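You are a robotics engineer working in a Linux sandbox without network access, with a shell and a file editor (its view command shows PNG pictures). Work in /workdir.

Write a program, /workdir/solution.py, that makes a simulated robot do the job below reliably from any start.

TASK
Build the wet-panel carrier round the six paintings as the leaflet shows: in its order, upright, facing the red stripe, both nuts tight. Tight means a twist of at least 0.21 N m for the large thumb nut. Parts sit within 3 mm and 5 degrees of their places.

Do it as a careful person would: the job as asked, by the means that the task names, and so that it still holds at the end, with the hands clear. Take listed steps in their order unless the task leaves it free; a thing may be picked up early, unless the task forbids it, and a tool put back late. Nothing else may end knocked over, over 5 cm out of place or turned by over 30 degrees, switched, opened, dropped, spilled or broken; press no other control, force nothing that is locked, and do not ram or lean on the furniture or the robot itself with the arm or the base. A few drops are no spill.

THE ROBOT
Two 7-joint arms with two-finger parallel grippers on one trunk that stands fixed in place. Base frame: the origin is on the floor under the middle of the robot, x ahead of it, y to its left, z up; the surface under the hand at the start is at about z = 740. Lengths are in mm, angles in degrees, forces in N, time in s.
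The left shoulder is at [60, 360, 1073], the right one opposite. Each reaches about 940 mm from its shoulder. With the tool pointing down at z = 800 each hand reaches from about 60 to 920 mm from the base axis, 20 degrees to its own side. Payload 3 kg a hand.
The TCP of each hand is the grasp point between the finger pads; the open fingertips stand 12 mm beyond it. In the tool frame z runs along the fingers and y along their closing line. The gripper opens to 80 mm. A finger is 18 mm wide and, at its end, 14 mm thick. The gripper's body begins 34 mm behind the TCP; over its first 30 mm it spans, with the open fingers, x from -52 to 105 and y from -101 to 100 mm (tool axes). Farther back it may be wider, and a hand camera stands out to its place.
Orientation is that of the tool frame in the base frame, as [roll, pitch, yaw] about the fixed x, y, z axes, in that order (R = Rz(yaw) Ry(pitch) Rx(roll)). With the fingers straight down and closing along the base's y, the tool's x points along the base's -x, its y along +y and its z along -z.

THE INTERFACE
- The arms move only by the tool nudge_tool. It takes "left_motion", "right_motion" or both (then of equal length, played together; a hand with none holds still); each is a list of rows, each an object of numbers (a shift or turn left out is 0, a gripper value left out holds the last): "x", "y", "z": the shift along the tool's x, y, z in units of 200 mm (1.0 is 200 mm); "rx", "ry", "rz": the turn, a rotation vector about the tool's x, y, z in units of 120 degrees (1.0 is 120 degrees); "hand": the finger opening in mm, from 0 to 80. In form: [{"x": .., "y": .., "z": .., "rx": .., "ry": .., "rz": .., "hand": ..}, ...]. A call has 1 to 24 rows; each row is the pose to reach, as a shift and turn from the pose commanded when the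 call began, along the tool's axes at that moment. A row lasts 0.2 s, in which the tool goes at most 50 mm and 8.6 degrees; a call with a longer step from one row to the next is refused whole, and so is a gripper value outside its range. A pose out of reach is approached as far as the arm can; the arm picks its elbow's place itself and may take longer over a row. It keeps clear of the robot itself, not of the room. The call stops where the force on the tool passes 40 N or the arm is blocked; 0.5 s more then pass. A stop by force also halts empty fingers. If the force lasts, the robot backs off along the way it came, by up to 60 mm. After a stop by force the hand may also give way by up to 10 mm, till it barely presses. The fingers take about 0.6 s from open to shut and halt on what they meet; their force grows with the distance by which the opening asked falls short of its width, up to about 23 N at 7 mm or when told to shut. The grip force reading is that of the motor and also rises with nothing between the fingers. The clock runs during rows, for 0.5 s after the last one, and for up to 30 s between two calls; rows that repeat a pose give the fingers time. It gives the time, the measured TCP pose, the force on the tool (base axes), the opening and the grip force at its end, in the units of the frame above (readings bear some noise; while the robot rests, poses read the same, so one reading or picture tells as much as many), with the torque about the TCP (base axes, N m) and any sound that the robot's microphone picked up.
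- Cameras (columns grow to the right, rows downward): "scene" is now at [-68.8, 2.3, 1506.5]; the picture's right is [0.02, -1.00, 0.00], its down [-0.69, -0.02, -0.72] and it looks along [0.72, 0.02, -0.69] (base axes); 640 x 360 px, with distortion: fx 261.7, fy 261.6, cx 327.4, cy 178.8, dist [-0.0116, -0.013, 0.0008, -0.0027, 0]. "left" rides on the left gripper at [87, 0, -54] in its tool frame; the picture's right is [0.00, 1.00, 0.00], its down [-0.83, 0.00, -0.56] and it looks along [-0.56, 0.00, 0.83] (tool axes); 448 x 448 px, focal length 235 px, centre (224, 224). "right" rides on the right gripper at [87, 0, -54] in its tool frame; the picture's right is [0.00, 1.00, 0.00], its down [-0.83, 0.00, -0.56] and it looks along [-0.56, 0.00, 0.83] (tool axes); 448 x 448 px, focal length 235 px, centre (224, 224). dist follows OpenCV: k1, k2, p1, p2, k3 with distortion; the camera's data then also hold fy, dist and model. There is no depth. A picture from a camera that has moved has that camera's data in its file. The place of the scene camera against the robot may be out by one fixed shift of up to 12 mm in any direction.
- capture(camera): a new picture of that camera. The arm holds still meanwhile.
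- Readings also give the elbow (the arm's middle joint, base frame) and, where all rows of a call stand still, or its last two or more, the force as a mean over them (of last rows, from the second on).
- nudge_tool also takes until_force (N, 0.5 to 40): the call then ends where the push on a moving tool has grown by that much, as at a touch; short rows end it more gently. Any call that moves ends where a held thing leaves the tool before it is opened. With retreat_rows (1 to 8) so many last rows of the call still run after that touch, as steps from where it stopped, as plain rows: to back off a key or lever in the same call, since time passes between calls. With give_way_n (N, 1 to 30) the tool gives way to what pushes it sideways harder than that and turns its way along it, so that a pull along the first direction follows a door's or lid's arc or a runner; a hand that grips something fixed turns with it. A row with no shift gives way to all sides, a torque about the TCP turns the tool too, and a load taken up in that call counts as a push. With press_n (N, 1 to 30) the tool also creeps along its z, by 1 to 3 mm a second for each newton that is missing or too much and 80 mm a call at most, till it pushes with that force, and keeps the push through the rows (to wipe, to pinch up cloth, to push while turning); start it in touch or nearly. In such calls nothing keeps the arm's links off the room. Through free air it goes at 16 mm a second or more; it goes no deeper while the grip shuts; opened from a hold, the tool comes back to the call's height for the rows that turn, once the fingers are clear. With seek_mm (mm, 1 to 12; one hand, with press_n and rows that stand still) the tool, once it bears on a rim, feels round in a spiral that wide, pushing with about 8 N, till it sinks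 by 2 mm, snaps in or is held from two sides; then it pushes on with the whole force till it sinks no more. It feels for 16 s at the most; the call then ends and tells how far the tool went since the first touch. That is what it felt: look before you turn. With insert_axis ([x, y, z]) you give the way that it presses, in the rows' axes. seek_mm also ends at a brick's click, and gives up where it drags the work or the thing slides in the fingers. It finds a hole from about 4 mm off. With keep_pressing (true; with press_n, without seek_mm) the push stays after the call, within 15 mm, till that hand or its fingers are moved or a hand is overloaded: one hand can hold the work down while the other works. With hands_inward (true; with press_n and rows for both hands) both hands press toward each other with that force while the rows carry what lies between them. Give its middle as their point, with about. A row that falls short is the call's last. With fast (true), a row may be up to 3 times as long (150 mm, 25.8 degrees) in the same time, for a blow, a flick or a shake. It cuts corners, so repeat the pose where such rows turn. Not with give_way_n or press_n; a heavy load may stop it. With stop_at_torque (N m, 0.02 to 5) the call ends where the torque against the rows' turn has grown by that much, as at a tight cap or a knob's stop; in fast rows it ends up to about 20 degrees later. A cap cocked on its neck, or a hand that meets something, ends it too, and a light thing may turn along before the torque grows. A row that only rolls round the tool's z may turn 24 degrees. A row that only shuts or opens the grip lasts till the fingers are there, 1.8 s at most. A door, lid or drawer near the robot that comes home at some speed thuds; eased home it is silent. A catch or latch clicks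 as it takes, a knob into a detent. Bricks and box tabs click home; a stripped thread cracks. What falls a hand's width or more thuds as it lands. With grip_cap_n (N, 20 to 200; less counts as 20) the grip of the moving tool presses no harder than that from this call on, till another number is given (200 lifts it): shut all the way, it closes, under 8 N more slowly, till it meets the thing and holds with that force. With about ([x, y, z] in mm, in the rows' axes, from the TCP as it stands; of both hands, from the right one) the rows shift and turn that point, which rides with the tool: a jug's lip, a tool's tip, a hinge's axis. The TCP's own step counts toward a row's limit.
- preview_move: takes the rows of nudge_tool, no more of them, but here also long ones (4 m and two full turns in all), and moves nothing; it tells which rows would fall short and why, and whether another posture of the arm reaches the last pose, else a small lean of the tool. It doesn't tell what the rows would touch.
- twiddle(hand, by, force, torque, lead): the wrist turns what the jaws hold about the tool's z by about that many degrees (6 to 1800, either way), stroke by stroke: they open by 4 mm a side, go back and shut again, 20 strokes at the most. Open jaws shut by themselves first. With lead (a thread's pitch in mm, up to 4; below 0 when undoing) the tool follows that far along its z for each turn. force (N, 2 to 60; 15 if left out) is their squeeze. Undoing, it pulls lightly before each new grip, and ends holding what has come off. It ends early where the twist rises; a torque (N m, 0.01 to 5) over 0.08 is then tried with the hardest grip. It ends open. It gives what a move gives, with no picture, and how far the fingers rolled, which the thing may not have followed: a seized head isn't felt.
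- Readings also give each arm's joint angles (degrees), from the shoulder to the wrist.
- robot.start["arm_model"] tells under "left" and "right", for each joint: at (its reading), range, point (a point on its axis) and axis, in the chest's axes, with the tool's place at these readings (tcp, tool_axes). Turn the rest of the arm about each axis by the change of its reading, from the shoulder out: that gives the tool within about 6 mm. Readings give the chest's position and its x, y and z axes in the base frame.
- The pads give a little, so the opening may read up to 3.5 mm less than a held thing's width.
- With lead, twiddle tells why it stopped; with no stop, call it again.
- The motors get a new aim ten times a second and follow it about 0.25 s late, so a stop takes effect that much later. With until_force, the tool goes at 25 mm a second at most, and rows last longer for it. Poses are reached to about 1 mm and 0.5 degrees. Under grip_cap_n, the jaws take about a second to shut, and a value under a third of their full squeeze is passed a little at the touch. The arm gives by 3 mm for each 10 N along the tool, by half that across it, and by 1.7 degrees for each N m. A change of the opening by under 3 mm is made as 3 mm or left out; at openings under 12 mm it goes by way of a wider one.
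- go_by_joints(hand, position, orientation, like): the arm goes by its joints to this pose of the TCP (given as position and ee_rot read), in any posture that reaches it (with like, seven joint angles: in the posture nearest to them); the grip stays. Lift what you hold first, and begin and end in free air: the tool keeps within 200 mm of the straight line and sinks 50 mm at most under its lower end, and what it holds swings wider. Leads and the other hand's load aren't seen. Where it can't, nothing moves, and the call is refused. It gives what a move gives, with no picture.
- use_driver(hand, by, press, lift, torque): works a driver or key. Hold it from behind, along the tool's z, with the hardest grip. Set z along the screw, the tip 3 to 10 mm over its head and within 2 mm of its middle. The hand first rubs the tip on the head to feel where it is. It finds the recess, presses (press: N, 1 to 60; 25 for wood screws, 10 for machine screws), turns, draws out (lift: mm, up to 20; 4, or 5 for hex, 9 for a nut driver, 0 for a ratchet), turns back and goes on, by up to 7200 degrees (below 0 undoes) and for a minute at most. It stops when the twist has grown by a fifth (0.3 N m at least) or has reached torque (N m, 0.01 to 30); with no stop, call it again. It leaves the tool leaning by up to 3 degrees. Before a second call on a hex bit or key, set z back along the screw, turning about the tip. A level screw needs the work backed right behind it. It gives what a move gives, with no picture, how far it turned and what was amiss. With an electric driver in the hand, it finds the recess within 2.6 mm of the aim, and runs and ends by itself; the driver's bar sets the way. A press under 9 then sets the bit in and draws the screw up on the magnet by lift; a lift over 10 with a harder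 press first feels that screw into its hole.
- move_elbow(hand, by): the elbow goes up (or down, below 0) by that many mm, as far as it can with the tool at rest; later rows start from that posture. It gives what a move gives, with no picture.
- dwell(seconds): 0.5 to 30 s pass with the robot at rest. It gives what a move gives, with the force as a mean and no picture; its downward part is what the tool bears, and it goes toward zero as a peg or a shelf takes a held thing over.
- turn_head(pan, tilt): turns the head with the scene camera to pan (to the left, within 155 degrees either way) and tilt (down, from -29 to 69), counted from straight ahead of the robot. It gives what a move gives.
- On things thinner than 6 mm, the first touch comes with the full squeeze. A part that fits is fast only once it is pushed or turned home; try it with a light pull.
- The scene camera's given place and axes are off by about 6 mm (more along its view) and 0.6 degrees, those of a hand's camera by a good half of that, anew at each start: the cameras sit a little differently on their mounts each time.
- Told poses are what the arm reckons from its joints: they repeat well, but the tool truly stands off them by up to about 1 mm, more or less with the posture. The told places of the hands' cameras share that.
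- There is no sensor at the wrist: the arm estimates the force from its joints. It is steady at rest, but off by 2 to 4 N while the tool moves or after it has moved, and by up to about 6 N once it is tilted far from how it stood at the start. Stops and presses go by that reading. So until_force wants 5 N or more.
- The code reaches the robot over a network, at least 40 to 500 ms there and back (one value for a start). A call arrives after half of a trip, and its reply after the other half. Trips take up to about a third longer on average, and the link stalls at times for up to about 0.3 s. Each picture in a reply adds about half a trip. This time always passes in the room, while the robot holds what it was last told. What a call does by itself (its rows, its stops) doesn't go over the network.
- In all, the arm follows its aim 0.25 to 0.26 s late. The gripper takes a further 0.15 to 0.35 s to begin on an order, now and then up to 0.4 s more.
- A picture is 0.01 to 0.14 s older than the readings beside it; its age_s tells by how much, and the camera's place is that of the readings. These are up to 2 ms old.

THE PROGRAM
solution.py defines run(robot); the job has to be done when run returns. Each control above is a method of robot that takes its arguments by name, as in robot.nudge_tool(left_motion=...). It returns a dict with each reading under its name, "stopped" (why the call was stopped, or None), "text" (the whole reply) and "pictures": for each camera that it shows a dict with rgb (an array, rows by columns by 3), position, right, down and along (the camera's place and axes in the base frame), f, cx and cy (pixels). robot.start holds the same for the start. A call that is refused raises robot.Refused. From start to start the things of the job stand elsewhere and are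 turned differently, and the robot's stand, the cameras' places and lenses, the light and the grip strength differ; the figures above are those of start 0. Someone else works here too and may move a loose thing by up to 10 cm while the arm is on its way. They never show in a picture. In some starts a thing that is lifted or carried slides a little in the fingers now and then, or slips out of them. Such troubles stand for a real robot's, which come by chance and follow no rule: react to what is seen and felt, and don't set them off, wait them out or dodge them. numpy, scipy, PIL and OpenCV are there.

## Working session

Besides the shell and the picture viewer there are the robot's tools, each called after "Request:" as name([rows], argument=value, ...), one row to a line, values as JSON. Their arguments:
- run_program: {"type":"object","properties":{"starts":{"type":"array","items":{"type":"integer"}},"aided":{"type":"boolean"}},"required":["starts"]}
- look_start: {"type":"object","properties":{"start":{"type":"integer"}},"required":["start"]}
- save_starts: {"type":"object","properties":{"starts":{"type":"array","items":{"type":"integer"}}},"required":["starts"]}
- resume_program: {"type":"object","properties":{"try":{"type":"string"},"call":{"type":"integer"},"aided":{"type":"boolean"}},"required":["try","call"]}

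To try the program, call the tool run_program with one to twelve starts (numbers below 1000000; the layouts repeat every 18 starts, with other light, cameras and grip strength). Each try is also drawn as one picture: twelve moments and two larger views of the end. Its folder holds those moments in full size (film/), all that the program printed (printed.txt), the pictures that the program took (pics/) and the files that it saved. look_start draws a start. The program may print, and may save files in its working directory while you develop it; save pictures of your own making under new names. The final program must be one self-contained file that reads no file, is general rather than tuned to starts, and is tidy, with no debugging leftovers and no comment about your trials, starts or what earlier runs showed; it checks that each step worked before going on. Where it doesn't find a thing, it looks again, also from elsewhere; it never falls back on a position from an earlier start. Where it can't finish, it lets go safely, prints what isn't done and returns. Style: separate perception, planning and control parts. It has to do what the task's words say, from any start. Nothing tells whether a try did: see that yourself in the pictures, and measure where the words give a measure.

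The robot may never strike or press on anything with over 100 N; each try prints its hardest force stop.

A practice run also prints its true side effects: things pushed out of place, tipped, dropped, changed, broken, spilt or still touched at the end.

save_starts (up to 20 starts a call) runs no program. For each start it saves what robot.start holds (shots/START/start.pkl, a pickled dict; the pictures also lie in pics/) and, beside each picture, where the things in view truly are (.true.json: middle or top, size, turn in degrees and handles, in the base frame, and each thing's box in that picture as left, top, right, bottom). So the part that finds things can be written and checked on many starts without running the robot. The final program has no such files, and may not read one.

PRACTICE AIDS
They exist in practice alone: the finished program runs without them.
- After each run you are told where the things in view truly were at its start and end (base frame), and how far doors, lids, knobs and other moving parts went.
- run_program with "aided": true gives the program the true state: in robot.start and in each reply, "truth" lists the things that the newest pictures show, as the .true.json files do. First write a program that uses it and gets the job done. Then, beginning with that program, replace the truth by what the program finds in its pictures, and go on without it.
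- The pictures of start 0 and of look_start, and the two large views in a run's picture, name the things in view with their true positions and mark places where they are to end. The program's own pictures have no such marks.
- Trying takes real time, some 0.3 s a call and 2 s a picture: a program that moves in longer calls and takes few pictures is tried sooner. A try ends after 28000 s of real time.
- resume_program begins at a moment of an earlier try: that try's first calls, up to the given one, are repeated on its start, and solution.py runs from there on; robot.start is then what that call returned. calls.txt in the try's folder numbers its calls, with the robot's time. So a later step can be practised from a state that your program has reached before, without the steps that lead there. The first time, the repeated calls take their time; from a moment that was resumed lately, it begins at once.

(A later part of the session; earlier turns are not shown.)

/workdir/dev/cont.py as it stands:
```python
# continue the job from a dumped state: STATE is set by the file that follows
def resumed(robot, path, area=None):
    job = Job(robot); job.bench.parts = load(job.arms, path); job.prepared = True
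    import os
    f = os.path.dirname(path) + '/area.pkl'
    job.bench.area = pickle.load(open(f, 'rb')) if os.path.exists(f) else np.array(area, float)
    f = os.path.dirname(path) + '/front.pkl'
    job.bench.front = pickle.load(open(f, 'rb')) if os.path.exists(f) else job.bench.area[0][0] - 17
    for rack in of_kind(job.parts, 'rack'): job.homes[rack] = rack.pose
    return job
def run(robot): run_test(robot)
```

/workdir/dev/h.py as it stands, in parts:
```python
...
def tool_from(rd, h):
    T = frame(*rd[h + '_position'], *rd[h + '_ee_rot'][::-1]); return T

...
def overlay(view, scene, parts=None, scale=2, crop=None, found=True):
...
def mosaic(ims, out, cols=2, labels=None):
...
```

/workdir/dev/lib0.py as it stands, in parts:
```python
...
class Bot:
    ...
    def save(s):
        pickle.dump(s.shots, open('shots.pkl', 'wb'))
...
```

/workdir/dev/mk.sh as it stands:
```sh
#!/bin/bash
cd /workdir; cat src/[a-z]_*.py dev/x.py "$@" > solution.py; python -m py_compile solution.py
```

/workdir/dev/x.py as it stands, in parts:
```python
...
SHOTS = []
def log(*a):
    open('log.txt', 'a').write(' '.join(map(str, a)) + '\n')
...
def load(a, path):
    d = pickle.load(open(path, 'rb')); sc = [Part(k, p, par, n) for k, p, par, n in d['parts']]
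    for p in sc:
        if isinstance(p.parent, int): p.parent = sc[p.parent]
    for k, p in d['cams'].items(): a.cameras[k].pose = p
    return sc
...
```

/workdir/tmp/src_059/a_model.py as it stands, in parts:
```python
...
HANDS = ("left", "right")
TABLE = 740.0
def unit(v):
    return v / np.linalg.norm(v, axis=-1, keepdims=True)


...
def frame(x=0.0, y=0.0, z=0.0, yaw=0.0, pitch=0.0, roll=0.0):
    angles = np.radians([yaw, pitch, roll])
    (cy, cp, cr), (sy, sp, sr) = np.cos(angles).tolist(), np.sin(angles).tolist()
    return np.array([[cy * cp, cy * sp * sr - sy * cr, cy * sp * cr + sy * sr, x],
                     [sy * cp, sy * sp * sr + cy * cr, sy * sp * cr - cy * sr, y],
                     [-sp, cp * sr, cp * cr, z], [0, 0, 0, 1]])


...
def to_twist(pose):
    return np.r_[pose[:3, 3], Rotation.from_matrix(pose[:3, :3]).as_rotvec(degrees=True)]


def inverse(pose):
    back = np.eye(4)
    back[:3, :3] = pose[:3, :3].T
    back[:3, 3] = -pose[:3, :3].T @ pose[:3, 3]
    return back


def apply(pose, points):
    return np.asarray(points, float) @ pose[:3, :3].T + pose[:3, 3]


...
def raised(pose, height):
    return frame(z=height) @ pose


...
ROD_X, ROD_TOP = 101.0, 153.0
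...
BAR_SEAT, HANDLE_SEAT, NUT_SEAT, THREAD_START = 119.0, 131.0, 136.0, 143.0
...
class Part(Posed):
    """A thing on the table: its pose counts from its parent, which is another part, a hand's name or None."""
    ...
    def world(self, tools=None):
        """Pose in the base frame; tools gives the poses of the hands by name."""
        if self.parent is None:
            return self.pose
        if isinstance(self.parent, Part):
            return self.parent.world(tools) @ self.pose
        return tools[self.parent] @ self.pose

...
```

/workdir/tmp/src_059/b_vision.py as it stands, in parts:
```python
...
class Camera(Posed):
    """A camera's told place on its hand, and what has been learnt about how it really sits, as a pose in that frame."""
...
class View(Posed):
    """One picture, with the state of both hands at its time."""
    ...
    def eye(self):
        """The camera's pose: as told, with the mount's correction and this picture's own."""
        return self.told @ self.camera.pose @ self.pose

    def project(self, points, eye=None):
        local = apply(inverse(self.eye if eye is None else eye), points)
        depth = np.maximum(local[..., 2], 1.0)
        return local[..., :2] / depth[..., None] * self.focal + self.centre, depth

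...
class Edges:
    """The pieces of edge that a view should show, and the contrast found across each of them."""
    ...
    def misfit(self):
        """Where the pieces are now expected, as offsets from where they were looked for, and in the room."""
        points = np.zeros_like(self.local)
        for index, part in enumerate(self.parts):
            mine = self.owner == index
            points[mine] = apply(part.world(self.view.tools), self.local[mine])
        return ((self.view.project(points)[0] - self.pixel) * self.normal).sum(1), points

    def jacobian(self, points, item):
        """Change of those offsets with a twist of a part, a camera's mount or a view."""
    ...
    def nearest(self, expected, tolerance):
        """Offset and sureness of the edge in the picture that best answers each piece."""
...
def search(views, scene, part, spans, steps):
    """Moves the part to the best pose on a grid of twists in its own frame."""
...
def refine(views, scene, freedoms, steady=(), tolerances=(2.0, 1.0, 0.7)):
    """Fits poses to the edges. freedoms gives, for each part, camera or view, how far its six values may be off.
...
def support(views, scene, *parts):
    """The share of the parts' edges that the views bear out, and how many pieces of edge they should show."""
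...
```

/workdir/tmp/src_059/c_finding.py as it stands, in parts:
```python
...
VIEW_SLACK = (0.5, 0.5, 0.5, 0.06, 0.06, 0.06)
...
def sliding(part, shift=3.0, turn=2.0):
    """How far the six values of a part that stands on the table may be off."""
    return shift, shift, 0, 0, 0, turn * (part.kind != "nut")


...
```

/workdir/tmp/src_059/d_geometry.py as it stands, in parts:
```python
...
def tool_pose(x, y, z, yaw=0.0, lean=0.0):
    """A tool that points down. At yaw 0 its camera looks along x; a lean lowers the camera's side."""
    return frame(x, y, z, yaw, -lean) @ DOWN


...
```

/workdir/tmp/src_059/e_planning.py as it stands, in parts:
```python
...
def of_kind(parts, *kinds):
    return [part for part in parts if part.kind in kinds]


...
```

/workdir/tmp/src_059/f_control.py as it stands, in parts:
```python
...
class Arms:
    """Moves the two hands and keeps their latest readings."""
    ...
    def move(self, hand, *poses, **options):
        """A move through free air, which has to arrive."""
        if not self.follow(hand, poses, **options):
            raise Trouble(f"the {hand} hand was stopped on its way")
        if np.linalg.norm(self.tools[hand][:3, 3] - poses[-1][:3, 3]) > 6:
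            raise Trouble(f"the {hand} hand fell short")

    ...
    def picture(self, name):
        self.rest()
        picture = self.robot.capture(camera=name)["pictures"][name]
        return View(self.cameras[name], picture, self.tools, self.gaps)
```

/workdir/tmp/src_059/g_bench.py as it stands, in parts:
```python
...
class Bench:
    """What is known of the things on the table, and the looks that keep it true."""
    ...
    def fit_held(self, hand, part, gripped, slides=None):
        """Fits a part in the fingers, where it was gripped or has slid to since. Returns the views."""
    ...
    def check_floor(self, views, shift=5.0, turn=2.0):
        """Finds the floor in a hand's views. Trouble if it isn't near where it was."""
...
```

```bash
cd /workdir; cat > dev/t103.py <<'E'
from h import *
D=pickle.load(open('../tmp/nuts.pkl','rb'))
class A: pass
def mkview(shot,cams):
    tag,cam,rep=shot; rd=rep['readings']; tools={h:tool_from(rd,h) for h in HANDS}
    v=View(cams[cam],rep['pictures'][cam],tools,{h:rd[h+'_finger_gap'] for h in HANDS}); v.truth=rep.get('truth'); v.read=tools[cam]; return v
def setup(d):
    _,kind,g,P,C=d['held']; cams={n:Camera(n) for n in HANDS}
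    for n in HANDS: cams[n].pose=C[n]
    sc=[Part(k,p,par,n) for k,p,par,n in P]
    for p in sc:
        if isinstance(p.parent,int): p.parent=sc[p.parent]
    v=mkview(d['shot'],cams); nut=next(p for p in sc if p.held)
    a=A(); a.picture=lambda h:v; a.tools=dict(v.tools); a.tools[nut.parent]=v.read; b=Bench(a); b.parts=sc
    return v,sc,nut,b,g
def miss(d,v,nut,b):
    """where the tool really had to go, less where the fit sends it (tool axes)"""
    fl=b.floor; side=np.sign(apply(inverse(fl.pose),v.read[:3,3])[0]); rod=apply(fl.pose,(side*ROD_X,0,ROD_TOP))
    e=d['rel']; T=frame(*e[:3],*e[3:][::-1]); foot=apply(T@nut.pose,(0,0,3))
    yaw=np.radians(e[5]); R=np.array([[np.cos(yaw),np.sin(yaw)],[-np.sin(yaw),np.cos(yaw)]])
    return np.r_[R@(foot-rod)[:2], apply(T@nut.pose,(0,0,0))[2]-TABLE-THREAD_START]
if __name__=='__main__':
  res={}
  for d in D:
    v,sc,nut,b,g=setup(d); fl=b.floor; hand=nut.parent
    b.fit_held(hand,nut,g); b.check_floor([v]); keep={p:p.pose for p in sc}; row={}
    walls={w:b.SEATED_WALL for w in of_kind(sc,'wall')}; play={p:(.7,.7,0.1,0,0,.4) for p in of_kind(sc,'bar','handle')}; pan={p:(.8,.6,0,0,0,.3) for p in of_kind(sc,'painting','guard')}
    base={nut:b.HELD['nut'],fl:sliding(fl,1.5,.7),v:VIEW_SLACK,**walls}
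    for name,fr in dict(now=base,play={**base,**play,**pan},z={**base,nut:(.5,.1,2,.1,1,0)},zx={**base,nut:(2,.5,2,.1,1,0),**play,**pan},view={**base,v:(1.5,1.5,2.5,.15,.15,.15),**play,**pan},both={**base,nut:(1.5,.5,1.5,.1,1,0),v:(1.5,1.5,2.5,.15,.15,.15),**play,**pan},stiff={**base,nut:(.3,.1,.3,.1,.1,0),v:(1.5,1.5,2.5,.15,.15,.15),**play,**pan}).items():
        for p in sc: p.pose=keep[p]
        v.pose=np.eye(4)
        if name in ('view','both','stiff'): nut.pose=g
        refine([v],sc,fr,tolerances=(2.5,1.5,1.0,.7)); row[name]=miss(d,v,nut,b); res.setdefault(name,[]).append(row[name])
    print(d['run'][:3],d['run'][9:],hand[0],'S' if d['seek'] else ' ','cam %5.1f'%to_twist(v.camera.pose)[2],' '.join('%5.1f/%4.1f'%(r[0],r[2]) for r in row.values()),flush=True)
  for n,r in res.items(): r=np.array(r); print(n,'mean',r.mean(0),'std',r.std(0),'worst',np.abs(r).max(0))
E
cd dev; python t103.py
```

```text
048 111 r   cam  -2.0   0.7/-1.1   0.4/-1.1   0.5/-1.3  -0.2/-1.5   0.2/-1.1  -0.2/-1.4   0.0/-0.9
048 111 r   cam  -2.0  -1.3/ 0.2  -1.3/ 0.3  -1.3/ 0.2  -0.7/ 0.6  -0.9/-0.8   0.5/-0.3  -1.2/-1.2
048 113 l   cam   3.6   0.0/-0.7  -0.6/-0.6  -0.6/-1.2  -1.5/-1.3  -0.4/-0.5  -1.3/-1.3  -0.3/-0.0
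048 113 l   cam   3.6  -0.0/-0.7  -0.4/-0.5  -0.2/-0.9  -2.8/-1.2  -1.0/-0.6  -2.3/-1.0  -1.1/-0.5
048 114 r   cam   2.4   0.1/-0.2  -0.1/-0.1  -0.3/-0.5  -0.4/-0.4   0.3/-0.1  -0.1/-0.4   0.4/ 0.2
048 114 r   cam   2.4   0.8/-0.1   0.2/-0.1   0.4/-0.4  -1.6/-1.1   0.1/-0.2  -1.3/-1.0   0.1/ 0.1
048 115 r S cam  -0.4  -1.6/-1.6  -1.7/-1.7  -1.3/-1.3  -1.6/-1.6  -2.2/-1.8  -1.9/-1.6  -2.4/-2.0
048 115 l   cam   1.2   0.9/-0.5   0.4/-0.3   0.2/-1.5  -0.9/-1.5   0.6/-0.2  -0.6/-1.4   0.8/ 0.1
048 116 l   cam   4.1   0.4/-0.7   0.5/-0.7  -0.3/-1.4  -1.0/-1.9   1.2/-0.5  -0.6/-1.7   1.2/ 0.0
048 116 r   cam  -2.1  -0.3/-0.1  -0.1/-0.2  -0.6/-0.4  -1.0/-0.8  -0.3/-0.3  -0.8/-0.7  -0.3/-0.0
048 117 r S cam  -0.1  -3.6/-1.6  -3.2/-1.6  -3.3/-1.3  -3.1/-1.5  -1.6/-0.4  -2.7/-1.2  -1.9/-0.3
048 122 r   cam   4.2   0.2/-0.7   0.2/-0.6   0.0/-0.8  -0.4/-1.0   0.0/-0.7  -0.3/-1.0  -0.1/-0.6
048 122 l S cam  -1.1  -0.2/-0.4  -0.3/-0.4  -0.6/-0.7  -1.9/-1.5  -0.4/-0.5  -1.6/-1.4  -0.4/-0.0
048 123 r   cam   0.7  -0.0/-1.1   0.0/-1.1  -0.3/-1.3  -0.7/-1.6   0.5/-1.0  -0.2/-1.5   0.3/-1.0
048 123 l S cam   2.4   1.4/-1.1   0.8/-0.9   0.6/-1.7  -1.5/-2.4   0.9/-0.7  -1.1/-2.2   0.7/-0.3
048 124 r   cam   5.6   1.2/ 0.2   0.6/ 0.3   0.9/ 0.1  -1.8/-0.8  -0.2/ 0.0  -1.4/-0.7  -0.4/ 0.2
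048 124 l S cam   3.3  -3.2/-2.8  -3.4/-2.8  -3.0/-2.7  -3.3/-2.6  -3.6/-2.8  -3.4/-2.6  -3.7/-2.9
048 125 l S cam   2.8  -3.5/-1.8  -3.9/-1.7  -3.6/-1.8  -3.6/-1.6  -3.7/-1.7  -3.6/-1.5  -3.9/-1.7
048 125 r S cam   9.5  -1.6/-1.4  -1.8/-1.3  -1.9/-1.6  -1.9/-1.3  -1.5/-1.2  -1.7/-1.3  -1.6/-1.2
054 138 l   cam  -3.1  -0.7/-0.5  -0.6/-0.4  -1.2/-1.2  -2.0/-1.6  -0.9/-0.6  -1.7/-1.3  -0.9/-0.2
054 138 r   cam  -0.7  -1.0/-1.1  -1.9/-0.9  -1.6/-1.6  -2.8/-1.5  -1.8/-0.8  -2.5/-1.4  -1.2/-0.6
054 139 l   cam  -1.8   0.2/-1.6   0.0/-1.6  -0.2/-2.1  -1.3/-2.5  -0.1/-1.6  -1.1/-2.3  -0.1/-1.3
054 139 l S cam  -1.8  -1.8/-1.2  -2.1/-1.1  -1.8/-1.2  -2.0/-1.0  -2.0/-1.1  -1.9/-1.0  -1.9/-1.1
054 140 r   cam  -1.5  -0.2/ 0.1  -1.0/ 0.1  -0.4/-0.1  -2.3/-0.8  -1.0/ 0.0  -1.7/-0.6  -0.8/ 0.1
054 140 l S cam   0.6  -0.3/-0.9  -0.7/-0.9  -0.8/-1.2  -1.3/-1.3  -0.6/-0.8  -1.3/-1.3  -0.6/-0.4
054 141 r   cam   2.2   0.3/-0.9  -0.2/-0.8   0.1/-1.0  -0.7/-1.2  -0.3/-0.8  -0.6/-1.1  -0.6/-0.7
054 141 l S cam   0.4   0.4/-0.2  -0.2/-0.2  -0.2/-1.1  -2.5/-2.1  -0.2/-0.1  -2.2/-1.8  -0.3/ 0.2
054 142 r   cam   2.3  -0.3/-0.1  -0.4/-0.1  -0.7/-0.4  -2.0/-1.1  -0.8/-0.3  -1.9/-1.0  -0.9/-0.0
054 142 l   cam   8.1  -0.0/-1.1  -0.8/-1.0   0.3/-0.9  -0.5/-0.7   1.9/ 1.4   0.1/-0.3   1.9/ 1.7
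054 143 l   cam   0.1  -0.1/-0.1  -0.2/-0.1  -0.7/-0.5  -1.2/-0.8  -0.0/ 0.0  -1.0/-0.6   0.0/ 0.5
054 143 r S cam  -0.6  -2.0/-1.6  -2.2/-1.6  -2.0/-1.6  -2.5/-1.7  -2.3/-1.6  -2.5/-1.8  -2.4/-1.6
054 144 r S cam  -3.8   0.6/ 0.1  -0.3/ 0.2   0.2/-0.3  -1.4/-0.6  -0.4/ 0.0  -1.2/-0.5  -0.5/ 0.4
054 144 l   cam   1.2   0.5/ 0.5   0.4/ 0.5  -0.0/ 0.0  -0.6/-0.3  -0.2/ 0.6  -1.2/-0.1  -0.1/ 1.1
054 145 l S cam   0.5   0.7/-1.0  -0.1/-0.9   0.2/-1.4  -1.5/-1.7  -0.3/-1.0  -1.3/-1.6  -0.3/-0.7
054 145 r   cam  -3.1   1.4/-0.5   1.5/-0.6   1.2/-0.9   0.6/-1.4   1.6/-0.5   1.0/-1.1   1.5/-0.3
054 146 r   cam  -0.6  -0.1/ 0.1  -0.3/ 0.3  -0.5/-0.2  -1.2/-0.3  -0.6/ 0.2  -1.0/-0.1  -0.8/ 0.4
054 146 l S cam  -6.7  -1.5/-2.9  -1.8/-2.9  -1.5/-2.9  -2.5/-3.3  -1.6/-2.6  -1.3/-2.4  -1.8/-2.8
054 147 r S cam  -2.9  -3.0/-1.6  -3.3/-1.3  -3.1/-1.6  -2.5/-0.9  -3.3/-1.2  -2.6/-0.8  -3.2/-1.4
054 147 r   cam  -2.9   0.2/-0.3  -0.4/-0.1  -0.2/-0.6  -1.6/-0.9  -0.5/-0.2  -1.4/-0.8  -0.8/ 0.1
054 148 l S cam  -2.3   0.9/-1.1   0.5/-0.8  -0.1/-1.8  -1.3/-1.9   0.3/-0.6  -1.1/-1.6   0.8/-0.3
054 148 r   cam   6.2   0.2/-0.7  -0.2/-0.7   0.6/ 0.4   0.3/ 0.7  -0.4/-0.8   0.0/ 0.3  -0.2/-1.0
056 156 r   cam  -1.5  -1.1/-0.6  -1.3/-0.4  -1.6/-0.9  -1.9/-0.8  -1.1/-0.3  -1.6/-0.7  -1.2/-0.2
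056 156 l   cam   0.5  -0.0/-0.1  -0.8/ 0.3  -0.5/-0.4  -1.1/ 0.1   0.3/ 1.5  -1.0/ 0.1   0.6/ 2.0
056 157 l S cam   0.9  -1.4/-2.9  -1.7/-2.8  -1.4/-2.8  -1.6/-2.8   0.9/-0.9  -0.7/-2.1   0.7/-0.6
056 157 l   cam   0.9  -0.8/-0.3  -1.6/-0.3  -0.6/-0.1  -1.6/-0.2  -0.5/ 0.8  -0.8/ 0.6  -0.6/ 1.0
056 159 r   cam   4.2  -0.7/-0.3  -0.9/-0.3  -1.0/-0.7  -1.9/-1.0  -1.2/-0.3  -1.9/-0.9  -1.3/ 0.0
056 159 l   cam  -6.1  -0.3/-0.0  -0.9/ 0.0  -0.9/-0.8  -2.6/-1.4  -0.9/ 0.1  -2.4/-1.4  -0.8/ 0.5
056 160 r S cam   1.3  -1.4/-0.2  -1.8/-0.1  -2.0/-0.7  -2.8/-1.0  -1.5/-0.1  -2.5/-0.8  -1.3/ 0.4
056 160 l   cam  -2.1  -0.5/-0.8  -1.3/-0.8  -0.9/-1.4  -2.6/-2.0  -1.3/-0.9  -2.3/-1.9  -1.3/-0.6
056 161 l S cam  -0.1  -1.9/-2.7  -2.6/-2.6  -2.1/-2.9  -2.3/-2.4  -2.5/-2.5  -2.4/-2.4  -2.3/-2.5
056 161 r   cam  -8.2  -0.2/-0.1  -0.9/-0.1  -0.8/-0.7  -2.2/-1.2  -0.8/-0.1  -1.9/-1.1  -0.7/ 0.3
056 162 r S cam  -0.6   0.5/-0.0  -0.1/ 0.1  -0.0/-0.3  -1.4/-0.7  -0.2/-0.0  -1.1/-0.6  -0.2/ 0.3
056 162 l   cam   5.6  -0.4/ 0.3  -0.6/ 0.3  -0.5/ 0.2  -0.9/ 0.1  -0.6/ 0.3  -0.7/ 0.2  -1.0/ 0.2
056 163 l S cam  -4.0  -3.5/-2.7  -3.9/-2.5  -3.3/-2.6  -3.1/-1.9  -3.9/-2.5  -3.2/-2.0  -4.1/-2.6
056 163 r   cam  -4.6  -0.0/-0.1  -0.0/-0.1  -0.4/-0.5  -0.7/-0.7  -0.0/-0.0  -0.6/-0.6  -0.0/ 0.3
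059 158 r   cam -13.3  -1.4/ 0.7  -1.3/ 0.6  -0.6/ 1.6   0.1/ 1.8  -1.6/ 0.4  -0.2/ 1.6  -1.7/-0.0
059 158 l   cam   1.2  -0.0/-1.5  -0.2/-1.5  -0.6/-2.3  -1.9/-3.0  -0.1/-1.4  -1.5/-2.8  -0.1/-1.1
059 172 l S cam   2.5  -1.5/-0.4  -1.3/-0.3  -2.2/-0.8  -2.5/-1.0  -1.1/-0.2  -2.2/-0.9  -0.9/ 0.1
059 172 l   cam   2.5  -0.4/-0.6  -0.5/-0.7  -0.8/-0.9  -1.9/-1.2   0.7/-0.4  -1.0/-1.1   1.0/-0.1
059 173 l   cam  -0.6   0.2/-0.6   0.4/-0.7  -0.4/-1.1  -0.8/-1.6   0.8/-0.5  -0.5/-1.5   1.7/-0.0
059 173 r   cam   0.9   0.0/-0.9  -0.8/-0.8  -0.3/-1.5  -2.5/-2.3  -1.1/-1.0  -2.3/-2.2  -1.0/-0.8
059 174 l S cam   2.0  -1.5/-2.2  -1.8/-2.0  -1.9/-2.5  -1.3/-1.8  -2.1/-2.5  -1.9/-2.3  -2.5/-2.7
059 174 r   cam  -6.4   0.6/-0.3   0.8/-0.2   0.5/-0.4   0.3/-0.6   0.6/-0.4   0.3/-0.6   0.4/-0.4
now mean [-0.5  -0.   -0.78] std [1.18 0.59 0.84] worst [3.62 1.8  2.93]
play mean [-0.81 -0.02 -0.71] std [1.15 0.56 0.83] worst [3.93 1.54 2.86]
z mean [-0.79 -0.   -1.04] std [1.05 0.6  0.85] worst [3.58 1.8  2.9 ]
zx mean [-1.58 -0.05 -1.23] std [0.92 0.58 0.88] worst [3.64 1.53 3.31]
view mean [-0.67 -0.09 -0.61] std [1.2  0.6  0.86] worst [3.9  1.53 2.81]
both mean [-1.36 -0.1  -1.12] std [0.95 0.64 0.81] worst [3.58 1.53 2.8 ]
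stiff mean [-0.68 -0.11 -0.42] std [1.25 0.62 0.98] worst [4.06 1.55 2.9 ]
```

```bash
cd /workdir; cat > dev/e62.py <<'E'
def test(robot):
    a = Arms(robot); h = 'right'
    log(robot.start.get('text', '')[:1500])
    a.picture(h); a.move(h, raised(a.aims[h], 14), step=5.0); a.picture(h)
    for s in SHOTS: log([(t['name'], t['centre'], t['tilt'], t['yaw']) for t in s[2].get('truth') or [] if 'nut' in t['name'] or 'floor' in t['name'] or 'handle' in t['name']])
E
dev/mk.sh dev/y.py dev/cont.py dev/e62.py
```

```text
(no output)
```

Request:
resume_program(try="060_start183", call=644, aided=true)

```text
start 183: the program ran to its end; ended at 980 s after 5 calls; force stops 0; side effects: pc nut0 is still touched; picture: runs/061_start183/film.png
truly, at the start (base frame, mm): carrier floor middle [631.0, 11.0, 816.0], turned 9.0 degrees; grooved end wall middle [589.0, 406.0, 805.0], turned -77.0 degrees; plywood guard middle [553.0, 224.0, 763.0], turned -81.0 degrees; grooved end wall middle [513.0, -439.0, 805.0], turned 66.0 degrees; plywood guard middle [567.0, -238.0, 763.0], turned -81.0 degrees; landscape painting middle [666.0, -222.0, 795.0], turned -81.0 degrees; landscape painting middle [593.0, 230.0, 795.0], turned -81.0 degrees; landscape painting middle [725.0, -213.0, 795.0], turned -81.0 degrees; landscape painting middle [712.0, 248.0, 795.0], turned -81.0 degrees; landscape painting middle [607.0, -232.0, 795.0], turned -81.0 degrees; landscape painting middle [652.0, 239.0, 795.0], turned -81.0 degrees; clamping bar middle [433.0, -4.0, 746.0], turned -92.0 degrees; carrying handle middle [471.0, 300.0, 767.0], turned 88.0 degrees; large thumb nut middle [508.0, -143.0, 747.0], turned 0.0 degrees; large thumb nut middle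 [629.0, -510.0, 747.0], turned 38.0 degrees; mortised block middle [513.0, -439.0, 748.0], turned -114.0 degrees
truly, at the end (base frame, mm): carrier floor middle [631.0, 11.0, 816.0], turned 9.0 degrees; grooved end wall middle [554.0, -2.0, 804.0], turned 9.0 degrees; plywood guard middle [622.0, 73.0, 773.0], turned -171.0 degrees; grooved end wall middle [708.0, 23.0, 804.0], turned -171.0 degrees; plywood guard middle [641.0, -52.0, 773.0], turned 9.0 degrees; landscape painting middle [625.0, 55.0, 805.0], turned 9.0 degrees; landscape painting middle [627.0, 37.0, 805.0], turned 9.0 degrees; landscape painting middle [630.0, 19.0, 805.0], turned 9.0 degrees; landscape painting middle [632.0, 2.0, 805.0], turned 9.0 degrees; landscape painting middle [636.0, -16.0, 805.0], turned 9.0 degrees; landscape painting middle [638.0, -34.0, 805.0], turned 9.0 degrees; clamping bar middle [632.0, 10.0, 865.0], turned -171.0 degrees; carrying handle middle [632.0, 10.0, 898.0], turned 9.0 degrees; large thumb nut middle [533.0, -6.0, 914.0], turned 99.0 degrees; large thumb nut middle [629.0, -510.0, 747.0], turned 38.0 degrees; slotted drying block middle [646.0, -225.0, 750.0], turned -81.0 degrees
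```

```bash
cd /workdir; cut -c1-420 runs/061_start183/log.txt | grep -v "^left\|^chest\|^head" | head -40; python - <<'E'
import pickle,numpy as np
from PIL import Image
S=pickle.load(open('runs/061_start183/shots.pkl','rb'))
ims=[Image.open('runs/060_start183/pics/694_right.png').convert('RGB')]+[Image.fromarray(np.array(s[2]['pictures']['right']['rgb'],np.uint8)) for s in S]
M=Image.new('RGB',(1500,700))
for k,i in enumerate(ims): M.paste(i.crop((164,220,284,388)).resize((500,700),Image.LANCZOS),(500*k,0))
M.save('tmp/m1.png')
E
```

```text
t: 975.4
right_position: [532.2, -6.2, 907.1]
right_ee_rot: [-179.8, 0.6, -5.6]
right_contact_force: [0.1, -0.5, 0.3]
right_moment: [-0.06, -0.25, 0.23]
right_finger_gap: 26.6
right_gripper_force: 28.8
right_joint angles: [34.4, 19.6, 2.4, 118.1, -0.4, 42.5, -137.5]
right_elbow: [210.2, -253.1, 1343.1]
right joints allow a turn about the tool's z of: [290.0, -80.0]
stopped in row 7 (right hand): the force on the tool changed by as much as was asked; the commanded pose now lies on the row's line, as far along as the tool got
  #2 capture right shot 0
  #3 nudge r 3  [533.1, -6.2, 921.2] [-179.8, 0.5, -5.6] F [-0.2, -0.9, -1.2] M [-0.09, -0.29, -0.01] gap 26.6 q [  34   18    3  118    0   44 -138] t 978.1 
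  #5 capture right shot 1
[('carrier floor', [631.0, 11.0, 816.0], 0, 9.0), ('carrying handle', [632.0, 10.0, 898.0], 0, 9.0), ('large thumb nut', [533.0, -6.0, 900.0], 2, 99.0)]
[('carrier floor', [631.0, 11.0, 816.0], 0, 9.0), ('carrying handle', [632.0, 10.0, 898.0], 0, 9.0), ('large thumb nut', [533.0, -6.0, 914.0], 2, 99.0)]
```

View /workdir/tmp/m1.png

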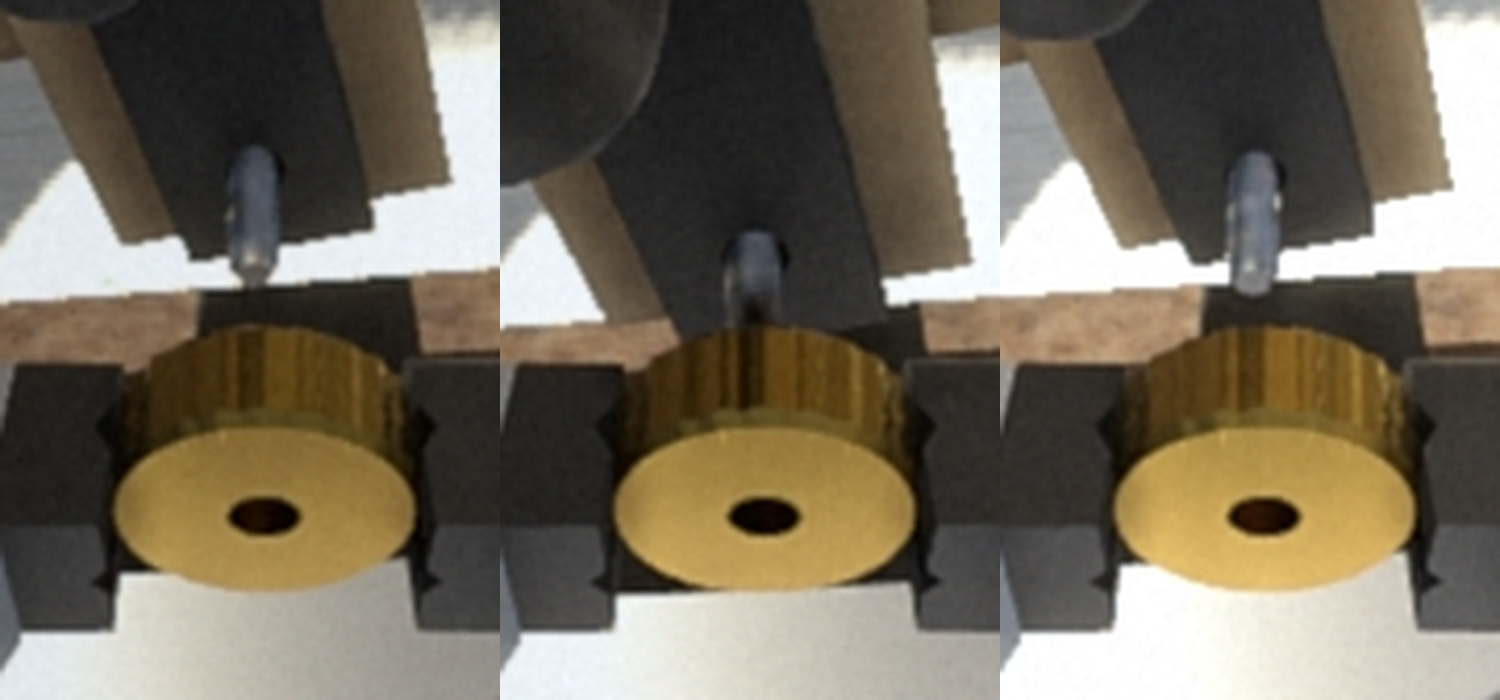

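```bash
cd /workdir; cat > dev/t104.py <<'E'
from t103 import *
res={}; T=[]
for d in D:
    v,sc,nut,b,g=setup(d); fl=b.floor; hand=nut.parent
    b.fit_held(hand,nut,g); b.check_floor([v]); keep={p:p.pose for p in sc}
    walls={w:b.SEATED_WALL for w in of_kind(sc,'wall')}; play={p:(.7,.7,0.1,0,0,.4) for p in of_kind(sc,'bar','handle')}; pan={p:(.8,.6,0,0,0,.3) for p in of_kind(sc,'painting','guard')}
    base={nut:b.HELD['nut'],fl:sliding(fl,1.5,.7),v:VIEW_SLACK,**walls}
    for name,fr in dict(now=base,play={**base,**play},pan={**base,**play,**pan}).items():
        for p in sc: p.pose=keep[p]
        v.pose=np.eye(4); refine([v],sc,fr,tolerances=(2.5,1.5,1.0,.7)); m=miss(d,v,nut,b)
        e=d['stop']; touch=apply(frame(*e[:3],*e[3:][::-1])@nut.pose,(0,0,0))[2]-TABLE-ROD_TOP
        t=[t for t in v.truth or [] if 'nut' in t['name']]; c=apply(v.read@nut.pose,(0,0,7))
        tz=min([np.array(x['centre'])-c for x in t],key=np.linalg.norm)[2] if t else np.nan
        res.setdefault(name,[]).append(np.r_[m,touch,d['seek'],tz])
for n,r in res.items():
    r=np.array(r); k=r[:,3]>-7; a=r[k]; p=np.polyfit(a[:,3],a[:,0],1)
    print(n,'missed',k.sum(),'x on touch',p,'resid',np.std(a[:,0]-np.polyval(p,a[:,3])),'raw',a[:,0].std(),'y',a[:,1].std(),'| direct',r[~k,:3].mean(0),r[~k,:3].std(0))
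    ok=~np.isnan(a[:,5])&(abs(a[:,5])<6); print('   true dz vs touch',np.corrcoef(a[ok,5],a[ok,3])[0,1],np.polyfit(a[ok,5],a[ok,3],1))
    if n=='now': print(a[np.argsort(a[:,3])].round(1).tolist())
E
cd dev; python t104.py
```

```text
now missed 31 x on touch [1.11 0.52] resid 1.0785470199247 raw 1.4382881861876873 y 0.7808383885452327 | direct [-0.04 -0.13 -0.46] [0.56 0.26 0.52]
   true dz vs touch -0.8389162131644042 [-0.78 -0.5 ]
[[-1.4, 1.3, -2.9, -2.9, 1.0, 3.1], [-3.2, 0.2, -2.8, -2.8, 1.0, 2.9], [-3.5, 0.3, -2.7, -2.7, 1.0, 2.6], [-1.5, 1.4, -2.9, -2.5, 1.0, 2.5], [-1.9, 0.3, -2.7, -2.4, 1.0, 2.0], [-1.5, -1.2, -2.2, -2.3, 1.0, 2.2], [-1.0, 0.3, -1.1, -2.1, 0.0, 0.6], [-3.5, 1.8, -1.8, -2.1, 1.0, 1.0], [-0.4, -0.6, -0.6, -2.0, 0.0, 1.0], [-1.6, 0.5, -1.4, -1.8, 1.0, 1.8], [-3.0, 1.1, -1.6, -1.7, 1.0, 1.2], [-0.2, -0.0, -0.1, -1.6, 0.0, 0.1], [-3.6, 0.7, -1.6, -1.6, 1.0, 2.0], [-1.6, -0.0, -1.6, -1.6, 1.0, 1.6], [-1.3, 0.9, 0.2, -1.3, 0.0, 1.3], [-1.8, -0.2, -1.2, -1.3, 1.0, 1.2], [-2.0, 0.7, -1.6, -1.3, 1.0, 1.1], [0.1, 0.4, -0.2, -1.2, 0.0, 0.1], [-0.1, 1.0, 0.1, -1.1, 0.0, 0.2], [0.9, -0.4, -0.5, -1.1, 0.0, 0.9], [0.9, -0.1, -1.1, -1.0, 1.0, 0.7], [0.7, -0.4, -1.0, -0.6, 1.0, 0.6], [-0.3, -1.0, -0.9, -0.6, 1.0, 0.7], [1.4, 0.1, -1.1, -0.5, 1.0, 0.7], [-1.5, 0.7, -0.4, -0.5, 1.0, 0.9], [-0.2, 0.2, -0.4, -0.4, 1.0, 0.4], [0.4, -0.1, -0.2, -0.3, 1.0, -0.1], [0.5, -0.6, -0.0, -0.2, 1.0, -0.1], [0.6, -1.3, 0.1, -0.2, 1.0, -0.2], [-1.4, -1.2, -0.2, -0.1, 1.0, -0.2], [1.2, -0.8, 0.2, 0.1, 0.0, 0.2]]
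play missed 31 x on touch [1.08 0.11] resid 0.9822819084553953 raw 1.3477270279522162 y 0.7120451287963887 | direct [-0.3  -0.12 -0.44] [0.67 0.32 0.51]
   true dz vs touch -0.8349040545621319 [-0.78 -0.49]
pan missed 31 x on touch [ 1.05 -0.02] resid 0.9530697266245549 raw 1.3188794017383794 y 0.7034267924611662 | direct [-0.32 -0.12 -0.42] [0.66 0.34 0.51]
   true dz vs touch -0.8430182752669462 [-0.78 -0.49]
```

```bash
cd /workdir; cat > dev/t105.py <<'E'
import glob,re,numpy as np,collections
R=[]; K=collections.defaultdict(list)
pose=lambda x: np.array(re.search(r'\[(-?[\d.]+), (-?[\d.]+), (-?[\d.]+)\] \[(-?[\d.]+), (-?[\d.]+), (-?[\d.]+)\]',x).groups(),float)
for f in sorted(glob.glob('/workdir/runs/0[45]*/log.txt')):
    if int(f.split('/')[-2][:3])<48 or '056_start158' in f: continue
    L=open(f).read().split('\n')
    for i,l in enumerate(L):
        if l.startswith('N nut '):
            j=i
            while not L[j].startswith('N sight nut'): j-=1
            mv=[x for x in L[j:i] if x.startswith('  #') and 'capture' not in x]
            g=next(x for x in mv if float(re.search(r'gap ([\d.]+)',x).group(1))<30); k=mv.index(g)
            H=[x for x in L[j:i] if x.startswith(('N hold','N held'))]; O=[x for x in L[j:i] if x.startswith('N over')]
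            tz=lambda x: float(x.split('T d[')[1].split(']')[0].split()[2]) if 'T d[' in x else np.nan
            R.append((pose(mv[k-1])[2],pose(g)[2],pose(g)[4],tz(H[0]),tz(O[-1]),float(l[6:])))
R=np.array(R); np.set_printoptions(precision=1,suppress=True,linewidth=200)
print(R[np.argsort(R[:,5])][[*range(16),*range(-12,0)]])
E
python dev/t105.py
```

```text
[[753.3 753.7   0.1   0.9   3.1  -2.8]
 [754.6 754.5   0.    1.9   2.5  -2.8]
 [753.6 754.   -0.2   2.5   2.9  -2.6]
 [754.2 754.3   0.    3.1   2.6  -2.6]
 [754.4 754.3   0.2   3.    2.   -2.6]
 [753.8 754.3  -0.1   1.5   2.2  -2.2]
 [753.9 753.9   0.    1.8   1.   -1.7]
 [754.5 754.1   0.1   0.3   2.1  -1.6]
 [753.8 753.9   0.    1.1   1.1  -1.6]
 [754.  754.    0.1   1.7   1.2  -1.5]
 [753.8 753.9  -0.1   1.6   1.6  -1.4]
 [754.  754.3   0.    1.7   1.8  -1.3]
 [753.4 753.9   0.    0.9   0.6  -1.1]
 [754.6 754.3   0.    0.3   0.7  -1.1]
 [754.1 754.4   0.1   0.9   1.2  -1.1]
 [754.6 754.3   0.1   0.4   0.6  -1. ]
 [754.3 754.3   0.    0.5  -0.1  -0. ]
 [754.6 754.4  -0.1  -0.6  -0.2  -0. ]
 [754.  754.1   0.1   0.1   0.    0.1]
 [754.  754.2   0.1   0.1  -0.2   0.1]
 [753.9 754.    0.1  -0.9  -0.2   0.1]
 [753.8 753.9   0.1   0.4   0.2   0.1]
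 [754.5 754.6   0.    0.3   0.    0.2]
 [754.1 754.3   0.    0.3   0.2   0.2]
 [754.1 754.3   0.   -0.   -0.8   0.2]
 [754.2 754.4   0.   -0.3  -0.7   0.3]
 [754.1 754.1  -0.1   0.9   0.2   0.3]
 [754.1 753.8   0.1   0.2   0.5   0.4]]
```

```bash
cd /workdir; for r in 056_start163 056_start161 056_start157 054_start147 054_start146 048_start124 048_start125 059_start174; do echo $r; grep -E "^N (sight|hold|held) nut|^N nut " runs/$r/log.txt | sed -e 's/  */ /g' | cut -c3-130; done
```

```text
056_start163
sight nut base [-0.1 0.1 0. ] own [ 0.62 22.96] T d[-0. -0.3 0. ] yaw -69.0 tilt 0
held nut k 8 [0.63 0.69] [-1.9 1.3 4.1] T d[ 0.6 -0. 1.8] yaw -68.9 tilt 0
hold nut k 0 [0.8 0.8] [-0. 0.2 -0.7] T d[1.1 0.5 1.6] yaw -69.2 tilt 5
hold nut k 0 [0.81 0.81] [-0.1 0.2 -0.7] T d[1.2 0.3 1.5] yaw -69.2 tilt 5
hold nut k 0 [0.85 0.85] [ 0. 0.2 -0.7] T d[ 1.3 -0.5 1.6] yaw -69.2 tilt 5
sight nut base [ 0.1 -0. 0. ] own [ 0.78 22.55] T d[-0.4 -0.8 0. ] yaw -69.0 tilt 0
sight nut base [0.1 0.1 0. ] own [ 0.73 20.91] T d[-0.5 -0.9 0. ] yaw -69.0 tilt 0
held nut k 8 [0.8 0.82] [-3. 2.8 1.1] T d[-2.3 -3. 3.1] yaw -68.9 tilt 0
hold nut k 0 [0.89 0.89] [ 0.1 -0.2 -0.1] T d[ 3.4 -2.7 2.4] yaw -67.9 tilt 1
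nut -2.6
sight nut base [0.6 0.2 0. ] own [ 0.79 21.71] T d[-1. -0.2 0. ] yaw -17.0 tilt 0
hold nut k 0 [0.83 0.83] [0. 0.7 1.4] T d[-0.7 -0.4 0.1] yaw -17.2 tilt 0
hold nut k 0 [0.83 0.83] [0.1 0.6 1.2] T d[ 0.2 -0.2 0.5] yaw -16.9 tilt 0
nut 0.0
056_start161
sight nut base [-0.5 0. 0. ] own [ 0.65 21.29] T d[ 1. -0. 0.] yaw -18.0 tilt 0
held nut k 9 [0.69 0.75] [-4.3 2.6 1.3] T d[-3.4 -0.3 3. ] yaw -17.0 tilt 0
hold nut k 0 [0.86 0.86] [ 0.1 -0. -0.7] T d[2.1 1.9 1.6] yaw -17.6 tilt 2
nut -2.6
sight nut base [1.4 0.2 0. ] own [ 0.75 20.6 ] T d[-1.1 -0.2 0. ] yaw 77.0 tilt 0
hold nut k 0 [0.85 0.85] [-0.1 0.4 1.5] T d[-1. -0.4 0.4] yaw 76.0 tilt 1
hold nut k 0 [0.8 0.8] [-0.1 0.3 1.1] T d[ 1.2 0.6 -0.1] yaw 76.4 tilt 1
nut -0.1
056_start157
sight nut base [ 0.1 -0.3 0. ] own [ 0.72 20.49] T d[ 0.1 -0.6 0. ] yaw 23.0 tilt 0
hold nut k 0 [0.67 0.67] [-0. 0.5 2. ] T d[ 1.2 -0.1 0.9] yaw 22.8 tilt 0
held nut k 9 [0.75 0.76] [-2.8 2.4 1.3] T d[ 2.1 -1.7 3.2] yaw 18.7 tilt 0
nut -2.8
sight nut base [-0.8 -0.8 0. ] own [ 0.63 22.14] T d[ 1.5 -0.2 0. ] yaw -85.0 tilt 0
held nut k 9 [0.72 0.73] [-4. 2.3 1.1] T d[-2.5 -0.4 2.6] yaw -84.8 tilt 0
sight nut base [-0. -0.7 0. ] own [ 0.77 21.27] T d[ 0.2 -0.4 0. ] yaw -82.0 tilt 0
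hold nut k 0 [0.78 0.78] [-0. 0.7 2. ] T d[ 0. -0.2 1. ] yaw -82.1 tilt 0
held nut k 8 [0.7 0.72] [-1.4 1.7 1.9] T d[ 0. -0.7 2. ] yaw -80.2 tilt 0
nut -0.3
054_start147
sight nut base [-0.1 0.1 0. ] own [ 0.73 22.55] T d[ 0.5 -0.2 0. ] yaw 0.0 tilt 0
held nut k 8 [0.67 0.73] [-3. 1.7 1.6] T d[-0.5 -3.4 1.7] yaw 0.2 tilt 0
hold nut k 0 [0.85 0.85] [ 0. 0.1 -0.5] T d[ 3.4 -0.8 1.2] yaw 0.9 tilt 1
nut -1.5
sight nut base [ 0.5 -0.2 0. ] own [ 0.68 20.28] T d[-0.7 -0.1 0. ] yaw 38.0 tilt 0
hold nut k 0 [0.77 0.77] [-0.1 0.4 1.9] T d[-0.7 0.2 0.7] yaw 38.0 tilt 0
hold nut k 0 [0.8 0.8] [-0. 0.5 1.8] T d[-1.2 -0.3 0.7] yaw 44.1 tilt 0
nut -0.2
054_start146
sight nut base [1.8 1.5 0. ] own [ 0.09 21.01] T d[ 30.6 -60.3 0. ] yaw 30.0 tilt 0
sight nut base [0. 0. 0.] own [ 0.74 21.18] T d[-0.4 0.1 0. ] yaw 30.0 tilt 0
hold nut k 0 [0.77 0.77] [-0.1 0.1 1.8] T d[-0.1 0.4 0.4] yaw 30.0 tilt 0
hold nut k 0 [0.79 0.79] [-0.1 0.1 1.7] T d[-0.1 0.6 0.1] yaw 30.3 tilt 0
nut 0.1
sight nut base [0.5 0.8 0. ] own [ 0.72 20.74] T d[-1. -1.4 0. ] yaw -15.0 tilt 0
held nut k 1 [0.7 0.76] [-0.4 1.6 1.5] T d[-1. -0.2 1.9] yaw -14.9 tilt 0
held nut k 8 [0.61 0.62] [-1.7 -0.2 -0.2] T d[-0.2 1.5 2.4] yaw -15.1 tilt 0
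nut -2.8
048_start124
sight nut base [-0.5 -1. 0. ] own [ 0.67 22.35] T d[1. 0.4 0. ] yaw 87.0 tilt 0
sight nut base [0.2 0.3 0. ] own [ 0.63 22.24] T d[-0.1 0.3 0. ] yaw 89.0 tilt 0
hold nut k 0 [0.56 0.56] [-0. 0.1 1. ] T d[-0. 0.8 0.3] yaw 89.2 tilt 0
hold nut k 0 [0.66 0.66] [-0.1 0. 1.5] T d[-0.4 -0.3 0.1] yaw 89.7 tilt 0
nut 0.2
sight nut base [ 0.3 -0.3 0. ] own [ 0.72 22.26] T d[0.5 0.7 0. ] yaw 59.0 tilt 0
held nut k 8 [0.65 0.67] [-3. 2.8 1. ] T d[-2.2 0.1 2.5] yaw 58.8 tilt 1
hold nut k 0 [0.73 0.73] [-0. -0.1 0.2] T d[-1.8 -2.6 2.9] yaw 58.8 tilt 1
nut -2.6
048_start125
sight nut base [0.4 0. 0. ] own [ 0.8 21.6] T d[-0.9 0.1 0. ] yaw -18.0 tilt 0
held nut k 8 [0.75 0.76] [-1.6 1.5 1.4] T d[-2.4 -0. 1.8] yaw -17.9 tilt 0
hold nut k 0 [0.82 0.82] [ 0. -0. 0.] T d[1.2 1.2 0.9] yaw -17.5 tilt 1
nut -1.7
sight nut base [-6. 1.8 0. ] own [ 0.04 26.53] T d[-27.8 -68.4 0. ] yaw 78.0 tilt 0
sight nut base [-0. 0.2 0. ] own [ 0.76 22. ] T d[-0.4 -0.3 0. ] yaw 78.0 tilt 0
held nut k 8 [0.77 0.78] [-1.6 1.4 1.1] T d[-2.3 -0.3 1.7] yaw 77.9 tilt 0
hold nut k 0 [0.89 0.89] [-0. -0.2 0. ] T d[1.7 0.3 1.3] yaw 78.2 tilt 1
nut -1.3
059_start174
sight nut base [0.7 0.1 0. ] own [ 0.8 20.68] T d[-0.1 0.6 0. ] yaw 6.0 tilt 0
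hold nut k 0 [0.83 0.83] [-0.2 -0.2 1.9] T d[-0.2 0.4 -0.5] yaw 6.1 tilt 0
held nut k 9 [0.73 0.75] [-2.9 1.7 1. ] T d[-3.2 0.2 1.8] yaw 6.1 tilt 0
hold nut k 0 [0.79 0.79] [ 0. -0.1 0.3] T d[-3.2 -0.1 1.9] yaw 6.1 tilt 1
hold nut k 0 [0.87 0.87] [ 0. -0. 0.2] T d[-2.7 0.2 1.8] yaw 6.1 tilt 1
sight nut base [-2.3 -0.3 0. ] own [ 0.75 20.62] T d[-0.4 0.8 0. ] yaw 6.0 tilt 0
sight nut base [-0.8 1.2 0. ] own [ 0.73 22.15] T d[ 0.4 -0.4 0. ] yaw 6.0 tilt 0
held nut k 1 [0.78 0.79] [-0.5 1.3 1.5] T d[ 0.9 -1.7 1.5] yaw 6.1 tilt 0
held nut k 9 [0.49 0.73] [-1.8 -0.8 1.1] T d[-2.9 1.4 2. ] yaw 1.2 tilt 0
nut -2.2
sight nut base [-6.4 2.4 0. ] own [ 0.26 22.1 ] T d[ 8.7 -70.7 0. ] yaw 37.0 tilt 0
sight nut base [1.6 0.2 0. ] own [ 0.71 20.61] T d[-0.5 -0.5 0. ] yaw 37.0 tilt 0
hold nut k 0 [0.77 0.77] [-0.3 -0.5 2. ] T d[-0.5 -0.4 -0.2] yaw 37.1 tilt 0
hold nut k 0 [0.94 0.94] [-0.2 -0.5 1.2] T d[0.7 0.5 0.2] yaw 37.5 tilt 0
nut -0.4
```

```bash
cd /workdir; sed -n '/^class Shape/,/^def floor_shape/p' src/a_model.py | head -75; cat > dev/t106.py <<'E'
from t103 import *
acc={}; ims=[]
for n,d in enumerate(D):
    v,sc,nut,b,g=setup(d); v=mkview(d['before'],{v.camera.name:v.camera})if d['before'][1]==v.camera.name else None
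    if v is None or abs(v.read[2,2])<.999 or not 25<v.gaps[nut.parent]<28: continue
    nut.pose=inverse(tool_pose(0,0,14,0,0)); refine([v],[nut],{nut:(1,.3,.01,.01,.01,0)},tolerances=(2.5,1.5,1))
    if support([v],[nut],nut)[0]<.5: continue
    e=Edges(v,[nut],[nut],6); f,s=e.nearest(np.zeros(len(e.pixel)),2.); J=e.jacobian(e.misfit()[1],nut)
    W=nut.world(v.tools); cam=apply(inverse(W),v.eye[:3,3])
    for p,ff,ss,nn,px in zip(e.local,f,s,e.normal,e.pixel):
        if ss<.5: continue
        r=np.hypot(*p[:2]); out=v.project(apply(W,p*[1+1/r,1+1/r,1])[None])[0][0]-px
        a=np.degrees(np.arccos(np.clip(unit(p[:2])@unit(cam[:2]),-1,1)))
        acc.setdefault((round(r),round(p[2]),int(a//45)),[]).append(ff/(out@nn))
    if len(ims)<8 and n%5==0: ims.append(overlay(v,[nut],crop=(174,60,274,160),scale=4))
for k in sorted(acc): print(k,len(acc[k]),np.round(np.percentile(acc[k],[25,50,75]),2))
mosaic(ims,'../tmp/m1.png',4)
E
cd dev; python t106.py
```

```text
class Shape:
    """A part as solid boxes, which hide things, and short pieces of edge, which show in pictures.

    A piece has a middle, a direction, a length, the way to its darker side if that is
    known, and a radius if it is the axis of a round bar, of which the outline shows.
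    """

    PIECE = 11.0

    def __init__(self):
        self.boxes = np.zeros((0, 2, 3))
        self.pieces = np.zeros((0, 11))
        self.outer = None

    def solid(self, low, high):
        self.boxes = np.concatenate([self.boxes, [np.sort([low, high], axis=0)]])
        return self

    def edge(self, start, end, dark=(0, 0, 0), radius=0.0):
        start, end = np.array(start, float), np.array(end, float)
        length = np.linalg.norm(end - start)
        count = int(np.ceil(length / self.PIECE))
        rows = [np.r_[start + (end - start) * (i + 0.5) / count, (end - start) / length, length / count, dark, radius]
                for i in range(count)]
        self.pieces = np.vstack([self.pieces, rows])
        return self

    def outline(self, corners, dark_inside=False):
        corners = np.array(corners, float)
        for start, end in zip(corners, np.roll(corners, -1, axis=0)):
            self.edge(start, end, unit(corners.mean(0) - (start + end) / 2) * dark_inside)
        return self

    def rectangle(self, x0, x1, y0, y1, z, dark_inside=False):
        return self.outline([(x0, y0, z), (x1, y0, z), (x1, y1, z), (x0, y1, z)], dark_inside)

    def circle(self, x, y, z, radius, count, dark_inside=False):
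        angles = np.arange(count) * 2 * np.pi / count
        reach = radius * (1 + 1 / np.cos(np.pi / count)) / 2
        return self.outline([(x + reach * np.cos(a), y + reach * np.sin(a), z) for a in angles], dark_inside)

    def block(self, x0, x1, y0, y1, z0, z1):
        self.solid((x0, y0, z0), (x1, y1, z1))
        self.rectangle(x0, x1, y0, y1, z0).rectangle(x0, x1, y0, y1, z1)
        for x, y in itertools.product((x0, x1), (y0, y1)):
            self.edge((x, y, z0), (x, y, z1))
        return self

    def round_bar(self, start, end, radius):
        return self.edge(start, end, radius=radius).edge(start, end, radius=-radius)

    def within(self, *boxes):
        """Sets the boxes that a hand has to keep clear of, where they differ from the solid ones."""
        self.outer = np.array(boxes, float)
        return self

    @property
    def hull(self):
        return self.boxes if self.outer is None else self.outer

    @property
    def bounds(self):
        return self.boxes[:, 0].min(0), self.boxes[:, 1].max(0)


# Each part has its origin in the middle of the face that it stands on. The floor's stripe and the
# painted side of a panel look along -y, the grooves of a wall along +x.
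FLOOR_TOP = 15.0
ROD_X, ROD_TOP = 101.0, 153.0
WALL_X = 77.6
WALL_HEIGHT, TENON = 108.0, 9.0
GROOVE_Y = 63.0 - 18.0 * np.arange(8)
GROOVE_WIDTH, GROOVE_MOUTH, GROOVE_DEPTH = 4.9, 6.2, 6.0
PAINTING_HEIGHT, GUARD_HEIGHT = 100.0, 36.0
BAR_HEIGHT, BAR_PAD, PLATE_HEIGHT, HANDLE_HEIGHT, NUT_HEIGHT = 12.0, 4.0, 5.0, 55.0, 14.0
(3, 14, 0) 106 [0.75 0.97 1.2 ]
(3, 14, 1) 105 [0.4  0.57 0.75]
(3, 14, 2) 104 [-0.23 -0.07  0.08]
(3, 14, 3) 99 [-0.7  -0.54 -0.31]
(14, 4, 0) 212 [-0.14 -0.05  0.03]
(14, 14, 0) 166 [-0.16 -0.03  0.05]
(14, 14, 3) 212 [-1.95 -1.68 -1.37]
```

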